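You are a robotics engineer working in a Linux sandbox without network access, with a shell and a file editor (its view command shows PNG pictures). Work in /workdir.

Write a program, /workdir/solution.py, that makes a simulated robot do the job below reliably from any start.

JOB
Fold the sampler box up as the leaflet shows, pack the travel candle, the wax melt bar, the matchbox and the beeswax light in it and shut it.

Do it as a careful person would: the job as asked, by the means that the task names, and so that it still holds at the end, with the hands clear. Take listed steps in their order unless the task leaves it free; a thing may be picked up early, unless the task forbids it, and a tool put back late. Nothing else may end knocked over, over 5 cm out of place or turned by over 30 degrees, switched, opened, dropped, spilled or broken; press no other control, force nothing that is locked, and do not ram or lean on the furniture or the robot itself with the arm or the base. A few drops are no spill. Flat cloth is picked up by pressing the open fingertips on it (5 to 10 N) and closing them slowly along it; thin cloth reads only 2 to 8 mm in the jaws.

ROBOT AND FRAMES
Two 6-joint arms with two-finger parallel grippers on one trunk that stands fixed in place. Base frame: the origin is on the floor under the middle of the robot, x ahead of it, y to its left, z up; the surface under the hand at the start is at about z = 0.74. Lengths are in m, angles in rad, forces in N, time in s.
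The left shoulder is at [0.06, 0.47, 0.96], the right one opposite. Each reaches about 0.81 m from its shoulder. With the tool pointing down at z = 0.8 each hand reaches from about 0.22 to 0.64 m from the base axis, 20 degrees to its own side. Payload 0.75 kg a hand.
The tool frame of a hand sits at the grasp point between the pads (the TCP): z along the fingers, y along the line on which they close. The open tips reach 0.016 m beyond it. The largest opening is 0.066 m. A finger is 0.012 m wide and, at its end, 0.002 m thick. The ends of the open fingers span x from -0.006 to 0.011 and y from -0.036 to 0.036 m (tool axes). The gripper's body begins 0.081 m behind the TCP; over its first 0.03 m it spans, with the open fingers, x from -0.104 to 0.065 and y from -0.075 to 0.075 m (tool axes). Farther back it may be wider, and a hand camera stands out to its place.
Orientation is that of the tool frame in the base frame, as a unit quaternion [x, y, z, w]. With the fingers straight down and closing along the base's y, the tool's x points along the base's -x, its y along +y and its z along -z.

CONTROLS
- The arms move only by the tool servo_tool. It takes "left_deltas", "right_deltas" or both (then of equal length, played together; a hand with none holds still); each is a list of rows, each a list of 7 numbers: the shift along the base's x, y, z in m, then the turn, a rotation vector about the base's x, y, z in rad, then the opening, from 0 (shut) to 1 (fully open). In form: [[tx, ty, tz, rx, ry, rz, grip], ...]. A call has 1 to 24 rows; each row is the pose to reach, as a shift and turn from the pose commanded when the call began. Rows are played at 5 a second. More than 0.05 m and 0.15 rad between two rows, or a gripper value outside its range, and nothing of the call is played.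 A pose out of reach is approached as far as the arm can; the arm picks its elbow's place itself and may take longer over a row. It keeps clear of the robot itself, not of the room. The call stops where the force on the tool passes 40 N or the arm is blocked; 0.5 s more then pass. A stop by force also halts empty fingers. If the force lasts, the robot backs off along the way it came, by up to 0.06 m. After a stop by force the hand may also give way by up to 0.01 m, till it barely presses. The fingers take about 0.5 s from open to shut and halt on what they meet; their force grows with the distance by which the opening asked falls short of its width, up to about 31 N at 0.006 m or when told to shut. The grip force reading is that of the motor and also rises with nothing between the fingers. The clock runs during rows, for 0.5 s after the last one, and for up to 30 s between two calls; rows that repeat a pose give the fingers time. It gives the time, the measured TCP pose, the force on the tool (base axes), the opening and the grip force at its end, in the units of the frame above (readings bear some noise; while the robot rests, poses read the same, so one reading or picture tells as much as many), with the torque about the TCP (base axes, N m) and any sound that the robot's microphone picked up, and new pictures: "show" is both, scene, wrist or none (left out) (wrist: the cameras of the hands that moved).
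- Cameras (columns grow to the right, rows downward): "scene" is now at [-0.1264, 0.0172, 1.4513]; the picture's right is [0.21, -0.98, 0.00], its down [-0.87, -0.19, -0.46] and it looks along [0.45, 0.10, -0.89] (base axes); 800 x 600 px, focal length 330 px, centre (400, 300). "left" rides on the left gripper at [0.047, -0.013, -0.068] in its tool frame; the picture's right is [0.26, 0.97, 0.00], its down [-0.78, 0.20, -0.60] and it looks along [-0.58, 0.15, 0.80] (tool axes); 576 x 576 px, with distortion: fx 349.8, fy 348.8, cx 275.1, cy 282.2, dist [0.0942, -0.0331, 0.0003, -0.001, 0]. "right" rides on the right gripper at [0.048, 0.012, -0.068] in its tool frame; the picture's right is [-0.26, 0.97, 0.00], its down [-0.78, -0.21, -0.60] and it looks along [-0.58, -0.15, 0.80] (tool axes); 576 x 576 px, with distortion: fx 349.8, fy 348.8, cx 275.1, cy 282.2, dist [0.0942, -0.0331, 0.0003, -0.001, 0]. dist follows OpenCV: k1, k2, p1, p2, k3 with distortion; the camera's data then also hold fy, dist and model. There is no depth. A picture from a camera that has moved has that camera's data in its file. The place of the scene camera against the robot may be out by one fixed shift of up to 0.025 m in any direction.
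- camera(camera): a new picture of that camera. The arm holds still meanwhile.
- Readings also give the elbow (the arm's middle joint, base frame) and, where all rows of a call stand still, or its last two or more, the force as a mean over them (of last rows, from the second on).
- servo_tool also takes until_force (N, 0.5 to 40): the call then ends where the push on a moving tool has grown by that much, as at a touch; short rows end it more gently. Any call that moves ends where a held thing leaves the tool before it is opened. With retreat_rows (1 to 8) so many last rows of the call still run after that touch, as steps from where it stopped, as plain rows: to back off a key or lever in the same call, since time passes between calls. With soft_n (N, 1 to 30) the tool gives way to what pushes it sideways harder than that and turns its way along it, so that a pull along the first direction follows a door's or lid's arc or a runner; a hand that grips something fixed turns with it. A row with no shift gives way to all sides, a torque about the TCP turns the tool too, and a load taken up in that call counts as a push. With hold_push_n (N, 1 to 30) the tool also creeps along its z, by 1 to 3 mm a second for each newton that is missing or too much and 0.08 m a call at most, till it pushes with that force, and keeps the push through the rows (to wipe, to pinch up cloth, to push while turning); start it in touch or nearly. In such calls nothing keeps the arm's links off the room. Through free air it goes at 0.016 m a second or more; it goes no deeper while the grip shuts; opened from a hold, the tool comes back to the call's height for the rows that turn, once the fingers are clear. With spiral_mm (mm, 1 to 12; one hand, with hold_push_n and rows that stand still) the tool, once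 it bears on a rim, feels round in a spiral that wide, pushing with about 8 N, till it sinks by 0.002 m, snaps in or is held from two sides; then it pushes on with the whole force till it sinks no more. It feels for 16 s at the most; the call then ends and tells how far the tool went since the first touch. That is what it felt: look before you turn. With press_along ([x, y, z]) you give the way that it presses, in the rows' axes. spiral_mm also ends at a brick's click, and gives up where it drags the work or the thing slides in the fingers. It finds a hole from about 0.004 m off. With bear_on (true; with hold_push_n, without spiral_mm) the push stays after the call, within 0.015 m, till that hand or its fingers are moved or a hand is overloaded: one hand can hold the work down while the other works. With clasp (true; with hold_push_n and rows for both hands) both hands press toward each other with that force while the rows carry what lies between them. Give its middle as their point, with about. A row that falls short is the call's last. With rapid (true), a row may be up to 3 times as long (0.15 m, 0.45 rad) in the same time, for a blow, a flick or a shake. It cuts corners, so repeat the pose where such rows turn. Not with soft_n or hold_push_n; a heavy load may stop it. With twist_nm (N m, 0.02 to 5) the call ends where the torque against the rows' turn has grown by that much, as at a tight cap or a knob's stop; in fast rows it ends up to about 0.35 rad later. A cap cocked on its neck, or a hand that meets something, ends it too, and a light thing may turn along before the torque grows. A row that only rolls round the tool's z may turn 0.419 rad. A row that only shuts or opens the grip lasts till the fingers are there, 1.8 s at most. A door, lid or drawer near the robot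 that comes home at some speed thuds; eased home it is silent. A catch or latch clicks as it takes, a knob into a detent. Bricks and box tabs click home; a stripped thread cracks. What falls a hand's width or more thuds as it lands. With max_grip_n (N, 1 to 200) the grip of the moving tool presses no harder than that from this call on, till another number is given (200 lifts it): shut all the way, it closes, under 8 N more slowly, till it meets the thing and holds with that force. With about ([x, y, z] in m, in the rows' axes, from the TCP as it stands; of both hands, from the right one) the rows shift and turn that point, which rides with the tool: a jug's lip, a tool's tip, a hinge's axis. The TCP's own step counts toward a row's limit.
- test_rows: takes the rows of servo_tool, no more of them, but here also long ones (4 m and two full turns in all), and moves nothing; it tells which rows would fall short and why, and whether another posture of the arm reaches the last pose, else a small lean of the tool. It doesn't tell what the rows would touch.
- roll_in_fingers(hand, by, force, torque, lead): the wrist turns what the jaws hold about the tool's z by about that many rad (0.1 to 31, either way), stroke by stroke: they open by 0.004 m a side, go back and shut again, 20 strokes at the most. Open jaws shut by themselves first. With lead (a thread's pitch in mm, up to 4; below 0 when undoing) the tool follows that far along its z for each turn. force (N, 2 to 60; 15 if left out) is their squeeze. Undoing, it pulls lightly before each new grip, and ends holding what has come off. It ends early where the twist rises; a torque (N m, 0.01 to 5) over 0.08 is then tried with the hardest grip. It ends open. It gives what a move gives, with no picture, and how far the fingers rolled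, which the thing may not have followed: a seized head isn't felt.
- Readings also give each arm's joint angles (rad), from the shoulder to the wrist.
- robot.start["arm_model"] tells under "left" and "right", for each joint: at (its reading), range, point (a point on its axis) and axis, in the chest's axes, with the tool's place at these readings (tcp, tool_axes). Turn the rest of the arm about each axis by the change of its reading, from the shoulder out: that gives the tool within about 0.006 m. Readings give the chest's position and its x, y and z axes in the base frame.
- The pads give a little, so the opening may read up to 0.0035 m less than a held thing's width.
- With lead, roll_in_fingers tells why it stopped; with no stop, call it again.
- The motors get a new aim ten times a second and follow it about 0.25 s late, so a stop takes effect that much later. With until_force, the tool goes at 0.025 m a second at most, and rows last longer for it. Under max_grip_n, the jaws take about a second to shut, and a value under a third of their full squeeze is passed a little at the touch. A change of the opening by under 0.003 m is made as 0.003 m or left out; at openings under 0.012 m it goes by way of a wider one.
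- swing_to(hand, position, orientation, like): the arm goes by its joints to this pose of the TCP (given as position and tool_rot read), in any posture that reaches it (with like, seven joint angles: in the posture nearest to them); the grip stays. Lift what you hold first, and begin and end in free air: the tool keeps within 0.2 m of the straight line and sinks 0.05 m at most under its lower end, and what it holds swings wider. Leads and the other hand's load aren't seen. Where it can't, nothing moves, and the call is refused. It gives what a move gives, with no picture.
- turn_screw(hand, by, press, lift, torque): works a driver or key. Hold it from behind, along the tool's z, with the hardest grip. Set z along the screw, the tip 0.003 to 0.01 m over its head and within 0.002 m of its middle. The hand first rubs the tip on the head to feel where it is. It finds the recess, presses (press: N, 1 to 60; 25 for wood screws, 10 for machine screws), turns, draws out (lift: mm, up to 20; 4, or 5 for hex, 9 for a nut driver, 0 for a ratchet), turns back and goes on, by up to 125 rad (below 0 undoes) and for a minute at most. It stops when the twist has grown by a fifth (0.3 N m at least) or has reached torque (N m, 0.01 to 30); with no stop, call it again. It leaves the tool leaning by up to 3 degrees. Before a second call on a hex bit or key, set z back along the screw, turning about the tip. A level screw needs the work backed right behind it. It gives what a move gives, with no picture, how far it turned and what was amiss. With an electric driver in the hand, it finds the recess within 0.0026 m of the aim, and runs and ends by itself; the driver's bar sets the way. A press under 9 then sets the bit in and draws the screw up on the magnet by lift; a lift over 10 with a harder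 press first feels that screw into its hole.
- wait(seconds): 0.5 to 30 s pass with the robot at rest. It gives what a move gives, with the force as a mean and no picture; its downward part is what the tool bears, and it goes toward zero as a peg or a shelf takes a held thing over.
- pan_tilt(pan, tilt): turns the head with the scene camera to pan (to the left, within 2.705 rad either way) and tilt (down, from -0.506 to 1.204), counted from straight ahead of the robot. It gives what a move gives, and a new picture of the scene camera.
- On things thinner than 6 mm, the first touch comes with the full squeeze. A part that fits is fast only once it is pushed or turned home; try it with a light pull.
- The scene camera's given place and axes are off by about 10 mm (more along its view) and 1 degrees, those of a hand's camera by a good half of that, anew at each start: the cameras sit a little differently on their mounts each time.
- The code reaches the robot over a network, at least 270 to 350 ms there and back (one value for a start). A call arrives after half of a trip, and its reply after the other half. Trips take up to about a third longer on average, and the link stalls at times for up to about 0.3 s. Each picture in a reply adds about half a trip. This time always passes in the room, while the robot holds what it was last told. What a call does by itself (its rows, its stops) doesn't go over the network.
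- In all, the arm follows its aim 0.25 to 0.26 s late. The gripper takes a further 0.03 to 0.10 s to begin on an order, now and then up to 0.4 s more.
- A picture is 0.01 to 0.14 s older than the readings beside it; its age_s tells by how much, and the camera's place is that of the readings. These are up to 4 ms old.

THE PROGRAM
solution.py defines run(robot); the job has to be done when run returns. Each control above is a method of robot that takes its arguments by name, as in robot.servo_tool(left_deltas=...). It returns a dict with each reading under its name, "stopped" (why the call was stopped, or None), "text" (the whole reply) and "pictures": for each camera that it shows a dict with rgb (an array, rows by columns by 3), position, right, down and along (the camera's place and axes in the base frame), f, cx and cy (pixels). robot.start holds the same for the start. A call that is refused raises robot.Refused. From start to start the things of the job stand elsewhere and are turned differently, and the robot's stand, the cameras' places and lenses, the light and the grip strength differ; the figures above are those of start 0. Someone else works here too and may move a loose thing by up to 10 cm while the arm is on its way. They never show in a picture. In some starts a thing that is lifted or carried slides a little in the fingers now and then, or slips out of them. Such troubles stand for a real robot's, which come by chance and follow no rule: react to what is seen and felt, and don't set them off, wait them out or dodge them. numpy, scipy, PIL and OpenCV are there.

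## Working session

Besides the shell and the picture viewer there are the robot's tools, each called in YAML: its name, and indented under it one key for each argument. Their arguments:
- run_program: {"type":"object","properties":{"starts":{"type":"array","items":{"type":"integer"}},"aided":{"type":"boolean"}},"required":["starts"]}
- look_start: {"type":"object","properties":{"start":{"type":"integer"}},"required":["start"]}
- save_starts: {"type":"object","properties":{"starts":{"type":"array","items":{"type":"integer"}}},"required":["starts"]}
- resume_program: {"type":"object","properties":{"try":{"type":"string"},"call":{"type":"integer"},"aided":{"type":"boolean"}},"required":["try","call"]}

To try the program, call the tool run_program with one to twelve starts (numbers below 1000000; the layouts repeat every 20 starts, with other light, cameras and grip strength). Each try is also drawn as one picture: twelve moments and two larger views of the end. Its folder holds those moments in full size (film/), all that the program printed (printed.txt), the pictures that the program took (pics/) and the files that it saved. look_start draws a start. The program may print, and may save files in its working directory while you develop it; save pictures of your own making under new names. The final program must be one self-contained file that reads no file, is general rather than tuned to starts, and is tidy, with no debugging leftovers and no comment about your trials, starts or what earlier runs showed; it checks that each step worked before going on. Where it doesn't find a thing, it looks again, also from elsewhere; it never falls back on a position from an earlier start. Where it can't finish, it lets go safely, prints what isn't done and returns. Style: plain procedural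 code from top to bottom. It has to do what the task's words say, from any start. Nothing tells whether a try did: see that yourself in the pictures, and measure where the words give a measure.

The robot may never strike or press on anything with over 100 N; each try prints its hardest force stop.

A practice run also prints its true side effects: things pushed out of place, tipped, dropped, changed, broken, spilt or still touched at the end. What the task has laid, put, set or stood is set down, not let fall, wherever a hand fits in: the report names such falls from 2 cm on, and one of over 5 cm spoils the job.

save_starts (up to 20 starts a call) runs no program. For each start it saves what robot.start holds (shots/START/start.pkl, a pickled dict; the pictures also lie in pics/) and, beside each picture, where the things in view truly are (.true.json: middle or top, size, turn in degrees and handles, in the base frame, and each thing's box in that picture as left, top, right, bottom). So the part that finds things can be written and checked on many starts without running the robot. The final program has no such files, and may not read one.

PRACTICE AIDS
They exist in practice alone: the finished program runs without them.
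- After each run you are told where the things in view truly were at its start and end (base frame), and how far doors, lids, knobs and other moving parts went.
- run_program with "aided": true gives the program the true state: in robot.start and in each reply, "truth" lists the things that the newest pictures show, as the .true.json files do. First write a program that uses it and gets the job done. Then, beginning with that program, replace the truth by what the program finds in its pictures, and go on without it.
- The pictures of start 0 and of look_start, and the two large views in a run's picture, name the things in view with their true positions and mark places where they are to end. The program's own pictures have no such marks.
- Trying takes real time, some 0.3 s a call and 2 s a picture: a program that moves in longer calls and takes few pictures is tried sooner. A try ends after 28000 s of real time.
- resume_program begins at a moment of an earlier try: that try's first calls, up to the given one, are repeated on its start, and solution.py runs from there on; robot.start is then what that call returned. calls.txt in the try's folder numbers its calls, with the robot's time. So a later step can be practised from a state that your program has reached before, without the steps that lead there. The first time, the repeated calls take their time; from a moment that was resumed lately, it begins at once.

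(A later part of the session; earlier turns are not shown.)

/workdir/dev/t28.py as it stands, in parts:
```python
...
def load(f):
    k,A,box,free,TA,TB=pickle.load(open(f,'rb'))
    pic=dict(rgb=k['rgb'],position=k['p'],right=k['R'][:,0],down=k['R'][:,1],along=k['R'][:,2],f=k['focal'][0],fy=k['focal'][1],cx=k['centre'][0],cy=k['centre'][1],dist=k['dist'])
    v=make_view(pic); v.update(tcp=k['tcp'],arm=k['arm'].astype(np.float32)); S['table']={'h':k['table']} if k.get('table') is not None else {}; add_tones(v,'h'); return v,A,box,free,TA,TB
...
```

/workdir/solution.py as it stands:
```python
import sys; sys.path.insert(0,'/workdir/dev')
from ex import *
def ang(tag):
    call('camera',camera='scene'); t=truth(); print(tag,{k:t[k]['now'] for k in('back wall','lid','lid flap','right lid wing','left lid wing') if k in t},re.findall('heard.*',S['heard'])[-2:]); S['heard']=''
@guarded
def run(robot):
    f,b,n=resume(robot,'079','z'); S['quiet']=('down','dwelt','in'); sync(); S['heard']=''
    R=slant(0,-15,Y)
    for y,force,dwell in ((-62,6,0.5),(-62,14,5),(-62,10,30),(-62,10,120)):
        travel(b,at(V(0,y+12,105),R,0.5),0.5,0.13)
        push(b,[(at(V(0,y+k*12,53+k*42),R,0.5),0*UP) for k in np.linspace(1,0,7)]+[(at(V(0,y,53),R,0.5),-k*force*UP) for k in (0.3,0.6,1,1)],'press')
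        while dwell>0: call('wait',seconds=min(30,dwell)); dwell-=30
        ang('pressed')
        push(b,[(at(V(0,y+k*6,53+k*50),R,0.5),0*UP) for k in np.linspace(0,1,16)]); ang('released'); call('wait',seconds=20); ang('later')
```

View /workdir/start0/pics/000_scene.png

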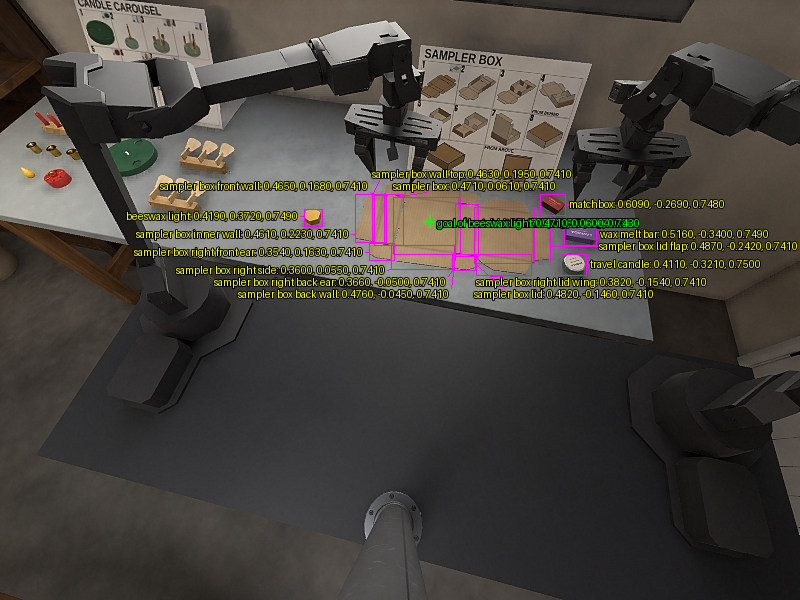

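```bash
cd /workdir; for r in 019 047 048 049 050 063 064 066 067 069 070 071 072 073 078 079; do echo "=== $r"; tail -n +3 runs/${r}_start2/solution.py; done | cut -c1-260
```

```text
=== 019
def run(robot):
    f,b,n=setup(robot)
    drag({f:(V(0,-45,2.8),slant(0,12,-Y)),b:(V(0,180,2.8),slant(0,-8,Y))},np.array([0.42,0.09,np.pi]))
    move(f,*at(V(100,-120,90),slant(0,12,-Y)))
    hold(b,V(0,30,2.8),slant(0,-28,Y)); rep(b,'hold')
    save('a')
    for s in (n,-n):
        R=slant(-10*s,14 if s==n else 32,-Y); name=('side',s)
        move(f,*at(V(115*s,-110,80),R),grip=1); look(f)
        for k in range(3):
            travel(f,at(V(142*s,-42,15),R),0,0.04); 
            pry(f,name,V(0,-42,0),SIDE_HEIGHT,R,11,4.5)
            move(f,*at(V(115*s,-110,80),R),grip=1); look(f,{name:(0,40)})
            if true_angles()[name]>6: break
        travel(f,at(V(142*s,-42,15),R),0,0.04); 
        sweep(f,name,V(0,-42,0),SIDE_HEIGHT,R,140,4.5)
        move(f,*at(V(115*s,-110,80),R),grip=1); look(f,{name:(0,100)})
        save(f's{s}')
=== 047
@guarded
def run(robot):
    f,b,n=resume(robot,'046','a'); S['quiet']=('down','in'); sync()
    park(f); look(f,free=['inner']); sync()
    sweep(f,'inner',V(0,-185.8,0),slant(0,8,X*n),168); sync(); print({k:S['angles'][k] for k in('front','top','inner')})
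    park(f); look(f,free=['inner','top']); sync(); save('a')
    for k in range(3):
        rim=spot('top',V(0,-137.6,0),{'front':0}); print(rim)
        pry(f,'front',V(0,rim[1]*1000,0),slant(0,8,X*n),60,0,1); sync(); print({k:S['angles'][k] for k in('front','top','inner')})
        if S['angles']['front']>12: break
    park(f); look(f,free=['front','inner','top']); save('b')
=== 048
@guarded
def run(robot):
    f,b,n=resume(robot,'047','b'); S['quiet']=('down','in'); sync()
    let_go(); hold(b,V(0,50,2.8),lean(-90,35),12,0.42); sync(); look(f,free=['front','inner']); sync(); save('a')
    roll(f); save('b'); peek('rolled'); print(S['reply']['text'][-300:])
=== 049
import act
@guarded
def run(robot):
    f,b,n=resume(robot,'032','a'); S['quiet']=('down','in'); sync()
    print(S['holding'].keys()); let_go(); park(f,b); sync()
    s=n; name=('side',s)
    hold(f,V(-45*s,-5,2.8),lean(92,26),12)
    travel(b,at(V(105*s,100,80),slant(-8*s,-18,Y)),1); look(b,free=[name]); sync()
    old=act.press_on
    for secs,extra in ((30,0),(0,6),(90,3)):
        def po(hand,where,force,rounds=2,tag=''):
            for k in range(2 if extra>4 else 1): push(hand,[(where,force-(k+1)*extra*UP)]*2,'on')
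            for k in range(secs//30): call('wait',seconds=30)
            peek('held')
        act.press_on=po
        sweep(b,name,V(136*s,25,0),slant(-8*s,-18,Y),140); sync(); print(secs,extra,S['angles'][name])
        call('wait',seconds=20); sync(); print('later',S['angles'][name])
=== 050
@guarded
def run(robot):
    f,b,n=resume(robot,'049','z'); S['quiet']=('down','in'); sync()
    s=n; name=('side',s)
    for press,dwell in ((18,4),(24,4)):
        sweep(b,name,V(136*s,25,0),slant(-8*s,-18,Y),143,press,dwell); sync(); print(press,dwell,S['angles'][name],tstr())
    park(b); let_go(); park(f); sync(); s=-n; name=('side',s)
    hold(b,V(30*n,40,2.8),lean(-80,28),10); peek('held')
    travel(f,at(V(105*s,-90,80),slant(-8*s,25,-Y)),1); look(f,free=[name]); sync()
    for press,dwell in ((22,0.5),(22,3),(22,10)):
        sweep(f,name,V(136*s,-15,0),slant(0,25,-Y),143,press,dwell); sync(); print(press,dwell,S['angles'][name],tstr())
    park(f); let_go(); park(b); sync(); print(S['angles']); save('a')
=== 063
@guarded
def run(robot):
    f,b,n=resume(robot,'061','a'); S['quiet']=('down','dwelt','in')
    raise_front(f)
=== 064
@guarded
def run(robot):
    f,b,n=resume(robot,'050','a'); S['quiet']=('down','in','ear'); sync()
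    cheat_move(b,'wax melt bar',(0.365,-0.44)); park(b)
    hold(b,V(0,190,2.8),lean(-90,20),10); sync(); S['show']=None
    ears=[(e+' ear',s) for e in('front','back') for s in (n,-n)]; sides=[('side',n),('side',-n)]
    for s in (n,-n):
        tlook(f)
        swing_ear(f,('front ear',s),152); park(f)
    tlook(f); let_go(); park(b); tlook(b); save('a')
    carry(b,('side',n),V(124*n,40,0),Y,np.array([0.415,-0.025,np.pi])); park(b,f); peek('carried')
    hold(f,V(0,-160,2.8),lean(90,20),10); sync()
    for s in (n,-n):
        tlook(b)
        swing_ear(b,('back ear',s),152); park(b)
    let_go(); park(f); tlook(f); tlook(b); print(S['angles']); S['show']='wrist'; save('b')
    hold(b,V(0,35,2.8),lean(-90,30),13,0.5); tlook(f); save('c')
    pry(f,'top',V(0,-185.8,0),slant(0,8,X*n),38,squeeze=6.5); park(f); look(f,unknown={'top':(0,40)}); save('d')
=== 066
@guarded
def run(robot):
    f,b,n=resume(robot,'064','c'); S['quiet']=('down','dwelt','in'); A=lambda:[round(S['angles'][k]) for k in('front','top','inner')]
    edge=V(0,-185.8,0)
    for k in range(4):
        if spot('inner',edge,{})[2]<0.003: pry(f,'inner',edge,slant(0,8,X*n),dict(front=5,top=22,inner=13),12,1)
        else: pry(f,'inner',edge,slant(0,8,X*n),dict(front=60,top=16,inner=10),0,1,5.5)
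        park(f,z=150); tlook(f); print(A())
        if S['angles']['front']>15: break
    raise_front(f); park(f); tlook(f); save('a'); print(A())
    if S['angles']['front']>40: roll(f); peek(); save('b')
=== 067
@guarded
def run(robot):
    f,b,n=resume(robot,'066','a'); S['quiet']=('down','dwelt','in'); A=lambda:[round(S['angles'][k]) for k in('front','top','inner')]
    roll(f); peek(); save('b')
    p,R=pose(f); drive({f:[(p,R,0.3),(p,R,0.4),(p,R,0.6),(p+0.03*UP,R,0.6),(p+0.06*UP,R,0.6)]}); peek('released'); park(f); tlook(f); save('c')
=== 069
def roll2(hand):
    start = S["angles"]["front"]
    def behind(front, gap=0.0):
        return pad(spot("front", np.array([0, 0.015 - WALL_TOP, -gap]), {"front": front}), slant(0, 50, S["near"] * X), 1, -Y)
    def astride(lean_by, y, z):
        angle = np.radians(lean_by)
        width = (y + 0.083) / np.cos(angle) if lean_by >= 0 else (y + 0.083) * np.cos(angle) + (z - 0.051) * np.sin(angle)
        return pad(np.array([0, y, z]), slant(0, lean_by, S["near"] * X), max(0,width / OPENING), Y)
    def go(keys,force,**o): push(hand, [(astride(lean_by, y / 1000, z / 1000), force) for lean_by, y, z in keys], "roll",**o)
    travel(hand, behind(start, 0.015)[:2], 1)
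    place(hand, behind(start, 0.008)[:2], 0.002)
    push(hand, [(behind(front), 4 * k * Y) for k, front in zip(np.linspace(0, 1, 7), np.linspace(start, 90, 7))], "raised")
    go([(42, -40, 66), (33, -37, 54), (24, -36, 43)], 3 * Y - UP)
    go([(14, -39, 32), (6, -42, 21)], 2 * Y - 2 * UP)
    go([(6, -42, 21)], - 2 * UP)
    b=list(S['holding'])[0]; let_go(); shift(b,box_frame()[1]@V(0,60,60))
    go([(-2, -45, 12), (-6, -48, 6)], -3 * UP)
    go([(-6, -48, 6)]*2, -0 * UP); save('a')
    go([(-6, -56, 7),(-6, -64, 8)], 0 * UP)
    go([(-6, -72, 8),(-5, -80, 8),(-5, -83, 8),(-5, -83, 8)], 0 * UP); save('b')
    go([(-2, -83, 7),(2, -83, 6),(2, -83, 6)], -6 * UP)
    go([(2, -83, 6)]*5, -8 * UP,max_grip_n=5)
    save('c')
@guarded
def run(robot):
    f,b,n=resume(robot,'066','a'); S['quiet']=('down','dwelt','in')
    roll2(f); peek()
    p,R=pose(f); push(f,[((p,R,g),0*UP) for g in (0.2,0.25,0.3,0.3)],'rel',max_grip_n=200); peek('released')
=== 070
def fold_flat(hand,name,edge,R,R2,view,end=158,pend=80,over=20,press=2):
    for k in range(3):
        travel(hand,view,1); A=S['angles'].get(name,0); look(hand,unknown={name:(0,70)} if k else None); sync()
        if S['angles'].get(name,0)>=30: break
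        pry(hand,name,edge,R,{name:pend},over)
    else:
        travel(hand,view,1); look(hand,unknown={name:(0,70)}); sync()
    sweep(hand,name,edge,R2,end,press,4); travel(hand,view,1); look(hand,unknown={name:(20,110)}); sync()
@guarded
def run(robot):
    f,b,n=resume(robot,'069','z'); S['quiet']=('down','dwelt','in'); sync()
    withdraw(f,0.065*UP); park(b)
    travel(f,at(V(0,-76,95),slant(0,0,-Y)),0); look(f); sync()
    R=slant(0,0,-Y); place(f,at(V(0,-76,58),R))
    push(f,[(at(V(0,-76,52),R),-k*UP) for k in (0,4,8,12,12,12)],'seat'); withdraw(f,0.04*UP); peek('seated')
    carry(f,'front',V(0,-112,0),n*X,np.array([0.415,0.147,np.pi])); park(f); sync(); save('a')
    hold(b,V(-45*n,240,2.8),lean(-90,32),12)
    R=slant(-8*n,20,-Y)
    fold_flat(f,('wing',n),V(123.3*n,197,0),R,R,at(V(95*n,130,90),R))
    park(f); let_go(); park(b); save('b')
    hold(f,V(30*n,195,2.8),lean(270,-32),14,0.6)
    R=slant(8*n,-25,Y)
    fold_flat(b,('wing',-n),V(-123.3*n,235,0),R,slant(0,-25,Y),at(V(-95*n,310,80),R)); save('c')
    fold_flat(b,'flap',V(-20*n,324.9,0),slant(0,-12,n*X),slant(0,-30,n*X),at(V(-20*n,370,80),slant(0,-25,Y)),pend=70,over=0)
    park(b); let_go(); park(f); save('d')
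=== 071
def tryp(hand,name,edge,R,view,variants,pend=80,over=20):
    for sq in variants:
        travel(hand,view,1); look(hand,free=[name]); sync()
        if S['angles'].get(name,0)>=2: break
        print('squeeze',sq); pry(hand,name,edge,R,{name:pend},over,0.5,sq)
    sync(); print('REST',name,S['angles'].get(name))
@guarded
def run(robot):
    f,b,n=resume(robot,'070','a'); S['quiet']=('down','dwelt'); sync()
    hold(b,V(-45*n,235,2.8),lean(-90,32),20); rep(b,'x'); print(S['reply'][b+'_contact_force'])
    R=slant(-8*n,20,-Y)
    tryp(f,('wing',n),V(123.3*n,205,0),R,at(V(95*n,130,90),R),(9,12))
    park(f); let_go(); park(b)
    hold(f,V(30*n,195,2.8),lean(270,-32),20,0.6); print(S['reply'][f+'_contact_force'])
    R=slant(8*n,-25,Y)
    tryp(b,('wing',-n),V(-123.3*n,230,0),R,at(V(-95*n,310,80),R),(9,12))
    tryp(b,'flap',V(-10*n,324.9,0),slant(0,-10,n*X),at(V(-20*n,370,80),slant(0,-25,Y)),(9,12),pend=70,over=0)
=== 072
def fold_flat(hand,name,edge,R,R2,view,end=152,pend=80,over=20,press=1):
    for k in range(6):
        travel(hand,view,1); look(hand,unknown={name:(0,70)} if k else None); sync()
        if S['angles'].get(name,0)>=28: break
        pry(hand,name,edge,R,{name:pend},over,0.5,8.5 if S['angles'].get(name,0)<2 else 6.5)
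    sweep(hand,name,edge,R2,end,press,4); travel(hand,view,1); look(hand,unknown={name:(20,110)}); sync()
@guarded
def run(robot):
    f,b,n=resume(robot,'070','a'); S['quiet']=('down','dwelt','in'); sync()
    hold(b,V(-45*n,235,2.8),lean(-90,32),15)
    R=slant(-8*n,20,-Y)
    fold_flat(f,('wing',n),V(123.3*n,205,0),R,R,at(V(95*n,130,90),R))
    park(f); let_go(); park(b)
    hold(f,V(30*n,195,2.8),lean(270,-32),15,0.6)
    fold_flat(b,'flap',V(-10*n,324.9,0),slant(0,-10,n*X),slant(0,-30,n*X),at(V(-20*n,370,80),slant(0,-25,Y)),end=166,pend=70,over=0,press=2)
    R=slant(8*n,-25,Y)
    fold_flat(b,('wing',-n),V(-123.3*n,225,0),R,slant(0,-25,Y),at(V(-95*n,310,80),R),end=146)
    park(b); let_go(); park(f); save('d')
=== 073
@guarded
def run(robot):
    f,b,n=resume(robot,'072','z'); S['quiet']=('down','dwelt','in'); sync()
    R=slant(8*n,-25,Y)
    sweep(b,('wing',-n),V(-123.3*n,235,0),slant(0,-30,Y),146,1,4)
    park(b); let_go(); park(f); look(f); sync(); 
    carry(f,'front',V(0,-112,0),n*X,np.array([0.40,0.02,np.pi])); park(f); sync(); save('a')
    hold(f,V(0,-78,52),lean(90,25),10,0.6); sync()
    look(b); lift_lid(b); park(b,z=200); look(b,free=['back']); sync(); save('b')
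    a0=S['angles']['back']+S['angles']['lid']
    travel(b,lid_tip(a0,0.03),0,0.2); place(b,lid_tip(a0,0.01),0.003)
    for lo,hi in ((a0,60),(60,90),(90,110),(110,125),(125,135)):
        push(b,[(lid_tip(a),0*UP) for a in np.linspace(lo,hi,6)[1:]],'shut')
    save('c')
    for lo,hi in ((135,145),(145,155),(155,165),(165,172),(172,180)):
        push(b,[(lid_tip(a),1.5*polar(Y,a+90)) for a in np.linspace(lo,hi,4)[1:]],'shut')
    push(b,[(lid_tip(180),-k*UP) for k in (3,5,7,7)],'press'); call('wait',seconds=5); save('d')
    withdraw(b,0.06*UP); peek('released'); let_go(); park(f,b,z=200); call('wait',seconds=5); peek('end')
=== 078
@guarded
def run(robot):
    f,b,n=resume(robot,'073','a'); S['quiet']=('down','dwelt','in'); sync()
    S.update(table={},scene=np.zeros(6),items={})
    look(f); carry(f,'front',V(0,-112,0),n*X,np.array([0.385,0.0,np.pi])); park(f); look(f)
    v=survey(); print(S['items']); S['room']=cv2.distanceTransform(table_map(v),cv2.DIST_L2,3)*0+1
    g=pick(b,'matchbox'); print(g)
    if g:
        R=turn(UP,-15)@g[0]; p=np.array([0.56,-0.36,TABLE+GRASP_Z]); travel(b,(p+0.03*UP,R),None,0.05); set_down(b,p,R,g[1]); S['items']['matchbox'][:2]=p[:2]
    for name in SLOTS:
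        if name=='beeswax light': park(b)
        print(name,pack(name))
    park(f); peek(); print({k:(inbox(np.array(truth()[k]['centre'])),truth()[k]['yaw']) for k in ITEMS if k in truth()}); save('a')
=== 079
@guarded
def run(robot):
    f,b,n=resume(robot,'078','a'); S['quiet']=('down','dwelt','in'); sync(); S['show']='wrist'
    look(f); clamp(f,('side',n),V(128*n,30,0),Y,30,10)
    look(b); lift_lid(b); unclamp(f); park(f); park(b,height=0.2); look(b,free=['back','lid']); sync(); save('b')
    if S['angles']['back']<10: return
    a0=S['angles']['back']+0.75*S['angles']['lid']
    hold(f,V(0,-79,52),lean(90,42),6,0.5)
    travel(b,lid_tip(a0,0.035),0,0.17); place(b,lid_tip(a0,0.01),0.003)
    for lo,hi in ((a0,45),(45,70),(70,90),(90,105),(105,122),(122,135),(135,150),(150,160),(160,168),(168,175)):
        push(b,[(lid_tip(a),1.0*polar(Y,a+90)) for a in np.linspace(lo,hi,5)[1:]],'shut')
    S['holding']={}; withdraw(f,V(0,-40,30)); save('c')
    push(b,[(lid_tip(180),-k*UP) for k in (1,3,5,7,7)],'press'); call('wait',seconds=5); save('d')
    withdraw(b,0.06*UP); peek('released'); park(f,b,height=0.2); call('wait',seconds=10); peek('end')
```

```bash
cd /workdir; cut -c1-220 runs/079_start2/printed.txt | head -60; cut -c1-200 runs/080_start2/printed.txt; ls runs/079_start2/pics | tail -8; cat dev/mont.py; python3 - <<'E'
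import json
t=json.load(open('shots/2/pics/000_scene.true.json'))
for x in t['things']:
    if 'sampler' in x['name'] or x['name'] in('matchbox',): print({k:v for k,v in x.items() if k!='box'})
E
```

```text
#655 look l 0.89 rot=(-0.0 -0.1 -1.4) d=(10.6 -4.0 -1.3)  TRUE  box=(390 8 0) -180
#664 look r 0.66 rot=(1.1 -0.6 0.6) d=(2.4 3.6 0.1)  TRUE  box=(389 8 0) 180
#669 lifted r tip=(-4.3 203.2 158.0) miss=(2.5 -3.9 -6.8) F=(6 6 -4) w=2.4  TRUE back=36 lid=17 flap=95 bear+=84 box=(389 10 1) -180
#671 eased r tip=(-2.4 257.0 92.6) miss=(0.2 -2.8 -1.1) F=(-4 -8 -5) w=2.0  TRUE back=19 lid=8 flap=97 bear+=81 box=(389 10 0) 179
#677 look r 0.67 rot=(0.6 0.2 0.6) d=(1.8 -1.6 -4.3) back=15[13, 13] lid=-4[0, 0] TRUE back=12 lid=6 box=(389 9 0) 179
== saved b at call 678 t=1478.4
#680 look l 0.85 rot=(0.5 1.0 0.3) d=(2.9 -0.2 0.3)  TRUE  box=(389 9 0) 179
#687 shut r tip=(1.6 200.9 118.7) miss=(2.0 0.3 -1.7) F=(0 2 -5) w=0.0  TRUE back=28 lid=24 box=(388 11 3) 178 tilt=2
#688 shut r tip=(4.1 134.2 160.3) miss=(3.5 -0.7 -3.2) F=(5 4 1) w=0.0  TRUE back=58 lid=21 box=(388 12 0) 178
#689 shut r tip=(1.1 78.9 172.1) miss=(-0.2 0.3 -1.2) F=(4 4 1) w=0.0  TRUE back=76 box=(388 12 0) 178
#690 shut r tip=(1.4 48.5 167.6) miss=(-0.1 0.4 -1.2) F=(5 5 2) w=0.0  TRUE back=86 box=(388 12 0) 178
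#691 shut r tip=(0.8 17.1 154.2) miss=(-0.6 0.6 0.2) F=(4 6 2) w=0.0  TRUE back=90 lid=30 box=(388 12 0) 178
#692 shut r tip=(1.3 4.2 136.1) miss=(-0.2 -0.7 1.0) F=(4 6 2) w=0.0  TRUE lid=40 box=(388 12 0) 178
#693 shut r tip=(1.4 -11.0 110.7) miss=(0.2 -0.7 1.5) F=(4 7 1) w=0.0  TRUE lid=54 box=(388 11 0) 178
#694 shut r tip=(0.7 -18.6 92.4) miss=(-0.3 -2.3 1.9) F=(6 6 2) w=0.0  TRUE lid=65 box=(388 11 0) 178
#695 shut r tip=(1.0 -22.1 77.9) miss=(0.2 -3.3 2.7) F=(4 5 4) w=0.0  TRUE lid=74 box=(388 11 0) 178
#696 shut r tip=(0.6 -23.4 64.7) miss=(-0.0 -3.2 2.7) F=(4 5 3) w=0.0  TRUE lid=81 box=(388 11 0) 178
== saved c at call 697 t=1518.0
#698 press r tip=(3.8 -17.0 45.8) miss=(0.2 -3.9 8.1) F=(-2 -3 9) w=0.0  TRUE lid=92 box=(387 8 0) 179
== saved d at call 699 t=1526.2
   released TRUE back=86 lid=77 box=(387 7 0) 179
   end TRUE  box=(387 7 0) 179
== saved z at call 705 t=1545.2
#708 press r tip=(4.0 -54.9 42.8) miss=(2.6 0.8 2.9) F=(-1 1 5) w=33.0  
pressed {'lid': 95.1, 'lid flap': 98.0, 'right lid wing': 87.9, 'left lid wing': 88.2} []
released {'lid': 86.1, 'lid flap': 99.0, 'right lid wing': 87.8, 'left lid wing': 88.3} []
later {'lid': 86.1, 'lid flap': 99.0, 'right lid wing': 87.8, 'left lid wing': 88.3} []
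#716 press r tip=(4.3 -53.6 42.1) miss=(1.4 -6.0 21.2) F=(3 4 8) w=33.0  
pressed {'lid': 95.1, 'lid flap': 99.8, 'right lid wing': 87.9, 'left lid wing': 88.2} []
released {'lid': 88.7, 'lid flap': 99.1, 'right lid wing': 87.8, 'left lid wing': 88.2} []
later {'lid': 88.7, 'lid flap': 99.1, 'right lid wing': 87.8, 'left lid wing': 88.2} []
#724 press r tip=(2.1 -53.8 51.2) miss=(0.3 -1.9 20.8) F=(-2 -3 2) w=33.0  
pressed {'lid': 94.0, 'lid flap': 99.0, 'right lid wing': 87.8, 'left lid wing': 88.1} []
released {'lid': 81.4, 'lid flap': 99.0, 'right lid wing': 87.8, 'left lid wing': 88.5} []
later {'lid': 81.4, 'lid flap': 99.0, 'right lid wing': 87.8, 'left lid wing': 88.5} []
#732 press r tip=(4.1 -52.0 51.6) miss=(2.1 -0.2 21.3) F=(8 11 1) w=33.0  
pressed {'lid': 94.1, 'lid flap': 98.8, 'right lid wing': 87.8, 'left lid wing': 88.0} []
released {'lid': 80.8, 'lid flap': 98.8, 'right lid wing': 87.7, 'left lid wing': 88.5} []
later {'lid': 80.8, 'lid flap': 98.8, 'right lid wing': 87.7, 'left lid wing': 88.5} []
== saved z at call 741 t=1837.0
769_right.json
769_right.png
771_right.json
771_right.png
774_scene.json
774_scene.png
778_scene.json
778_scene.png
import sys,glob,cv2,numpy as np
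# usage: mont.py rundir(or 'last') cols scale names...
d=sys.argv[1]
if d=='last': d=sorted(glob.glob('/workdir/runs/*'))[-1]
elif not d.startswith('/'): d=glob.glob('/workdir/runs/'+d+'*')[0]
cols=int(sys.argv[2]); sc=float(sys.argv[3]); names=sys.argv[4:]
fs=[]
for n in names:
    if n.startswith('last'):
        fs+=sorted(glob.glob(d+'/pics/*.png'))[-int(n[4:]):]
    else: fs+=sorted(glob.glob(d+'/pics/'+n+'*.png')) or sorted(glob.glob(d+'/'+n+'*.png')) or sorted(glob.glob(d+'/'+n+'*.jpg'))
ims=[]
for f in fs:
    im=cv2.imread(f)
    if im.shape[:2]==(600,800): im=im[100:484,208:592]
    im=cv2.resize(im,(576,576),interpolation=cv2.INTER_CUBIC)
    im=(255*(im/255.)**0.75).astype(np.uint8)
    im=cv2.resize(im,None,fx=sc,fy=sc,interpolation=cv2.INTER_AREA if sc<1 else cv2.INTER_CUBIC)
    cv2.putText(im,f.split('/')[-1][:-4],(4,16),0,0.55,(0,255,255),2); ims.append(im)
while len(ims)%cols: ims.append(ims[0]*0)
cv2.imwrite('/workdir/pics/m.png',np.vstack([np.hstack(ims[r:r+cols]) for r in range(0,len(ims),cols)]))
{'name': 'sampler box', 'centre': [0.409, 0.002, 0.741], 'size': [0.173, 0.163, 0.003], 'yaw': -174.0, 'tilt': 0, 'foot_top_z': [0.74, 0.743]}
{'name': 'sampler box inside', 'top': [0.409, 0.0, 0.743], 'size': [0.146, 0.126], 'yaw': -174.0}
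{'name': 'matchbox', 'centre': [0.671, -0.171, 0.748], 'size': [0.053, 0.036, 0.017], 'yaw': 128.0, 'tilt': 0, 'foot_top_z': [0.74, 0.757]}
{'name': 'sampler box right side', 'centre': [0.299, -0.009, 0.741], 'moves': 'turns', 'axis': [-0.1, 0.99, 0.0], 'pivot': [0.323, -0.007, 0.741], 'now': 0.0, 'shut_open': [90.0, 0.0]}
{'name': 'sampler box front wall', 'centre': [0.398, 0.108, 0.741], 'moves': 'turns', 'axis': [0.99, 0.1, 0.0], 'pivot': [0.401, 0.083, 0.741], 'now': -0.0, 'shut_open': [90.0, 0.0]}
{'name': 'sampler box right front ear', 'centre': [0.288, 0.098, 0.741], 'handles': [[0.29, 0.121, 0.741]], 'moves': 'turns', 'axis': [0.99, 0.1, 0.0], 'pivot': [0.29, 0.068, 0.741], 'now': -0.0, 'shut_open': [90.0, 0.0]}
{'name': 'sampler box right lid wing', 'centre': [0.33, -0.218, 0.741], 'handles': [[0.317, -0.23, 0.741]], 'moves': 'turns', 'axis': [-0.1, 0.99, 0.0], 'pivot': [0.349, -0.213, 0.741], 'now': 0.0, 'shut_open': [90.0, 0.0]}
{'name': 'sampler box wall top', 'centre': [0.396, 0.135, 0.741], 'moves': 'turns', 'axis': [0.99, 0.1, 0.0], 'pivot': [0.396, 0.132, 0.741], 'now': -0.0, 'shut_open': [90.0, 0.0]}
{'name': 'sampler box lid', 'centre': [0.43, -0.204, 0.741], 'moves': 'turns', 'axis': [-0.99, -0.1, 0.0], 'pivot': [0.422, -0.128, 0.741], 'now': 0.0, 'shut_open': [90.0, 0.0]}
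{'name': 'sampler box inner wall', 'centre': [0.393, 0.163, 0.741], 'handles': [[0.391, 0.179, 0.741]], 'moves': 'turns', 'axis': [0.99, 0.1, 0.0], 'pivot': [0.395, 0.139, 0.741], 'now': 0.0, 'shut_open': [90.0, 0.0]}
{'name': 'sampler box right back ear', 'centre': [0.31, -0.114, 0.741], 'handles': [[0.316, -0.135, 0.741]], 'moves': 'turns', 'axis': [-0.99, -0.1, 0.0], 'pivot': [0.306, -0.087, 0.741], 'now': 0.0, 'shut_open': [90.0, 0.0]}
{'name': 'sampler box back wall', 'centre': [0.42, -0.104, 0.741], 'moves': 'turns', 'axis': [-0.99, -0.1, 0.0], 'pivot': [0.417, -0.079, 0.741], 'now': -0.0, 'shut_open': [90.0, 0.0]}
{'name': 'sampler box lid flap', 'centre': [0.44, -0.3, 0.741], 'handles': [[0.441, -0.313, 0.741]], 'moves': 'turns', 'axis': [-0.99, -0.1, 0.0], 'pivot': [0.438, -0.28, 0.741], 'now': 0.0, 'shut_open': [90.0, 0.0]}
```

```bash
cd /workdir; python3 - <<'E'
import cv2,glob,numpy as np
fs=sorted(glob.glob('runs/079_start2/pics/*right.png'))[-11:]+sorted(glob.glob('runs/079_start2/pics/*scene.png'))[-1:]
print([f.split('/')[-1] for f in fs])
ims=[]
for f in fs[3:]:
    im=cv2.imread(f)
    if im.shape[0]==600: im=im[180:380,300:500]
    im=cv2.resize(im,(430,430),interpolation=cv2.INTER_CUBIC); ims.append((255*(im/255.)**0.75).astype(np.uint8))
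cv2.imwrite('pics/m.png',np.vstack([np.hstack(ims[r:r+3]) for r in (0,3,6)]))
E
ls pics | head -50
```

```text
['760_right.png', '761_right.png', '762_right.png', '763_right.png', '764_right.png', '765_right.png', '766_right.png', '767_right.png', '768_right.png', '769_right.png', '771_right.png', '778_scene.png']
m.png
m0.png
m1.png
```

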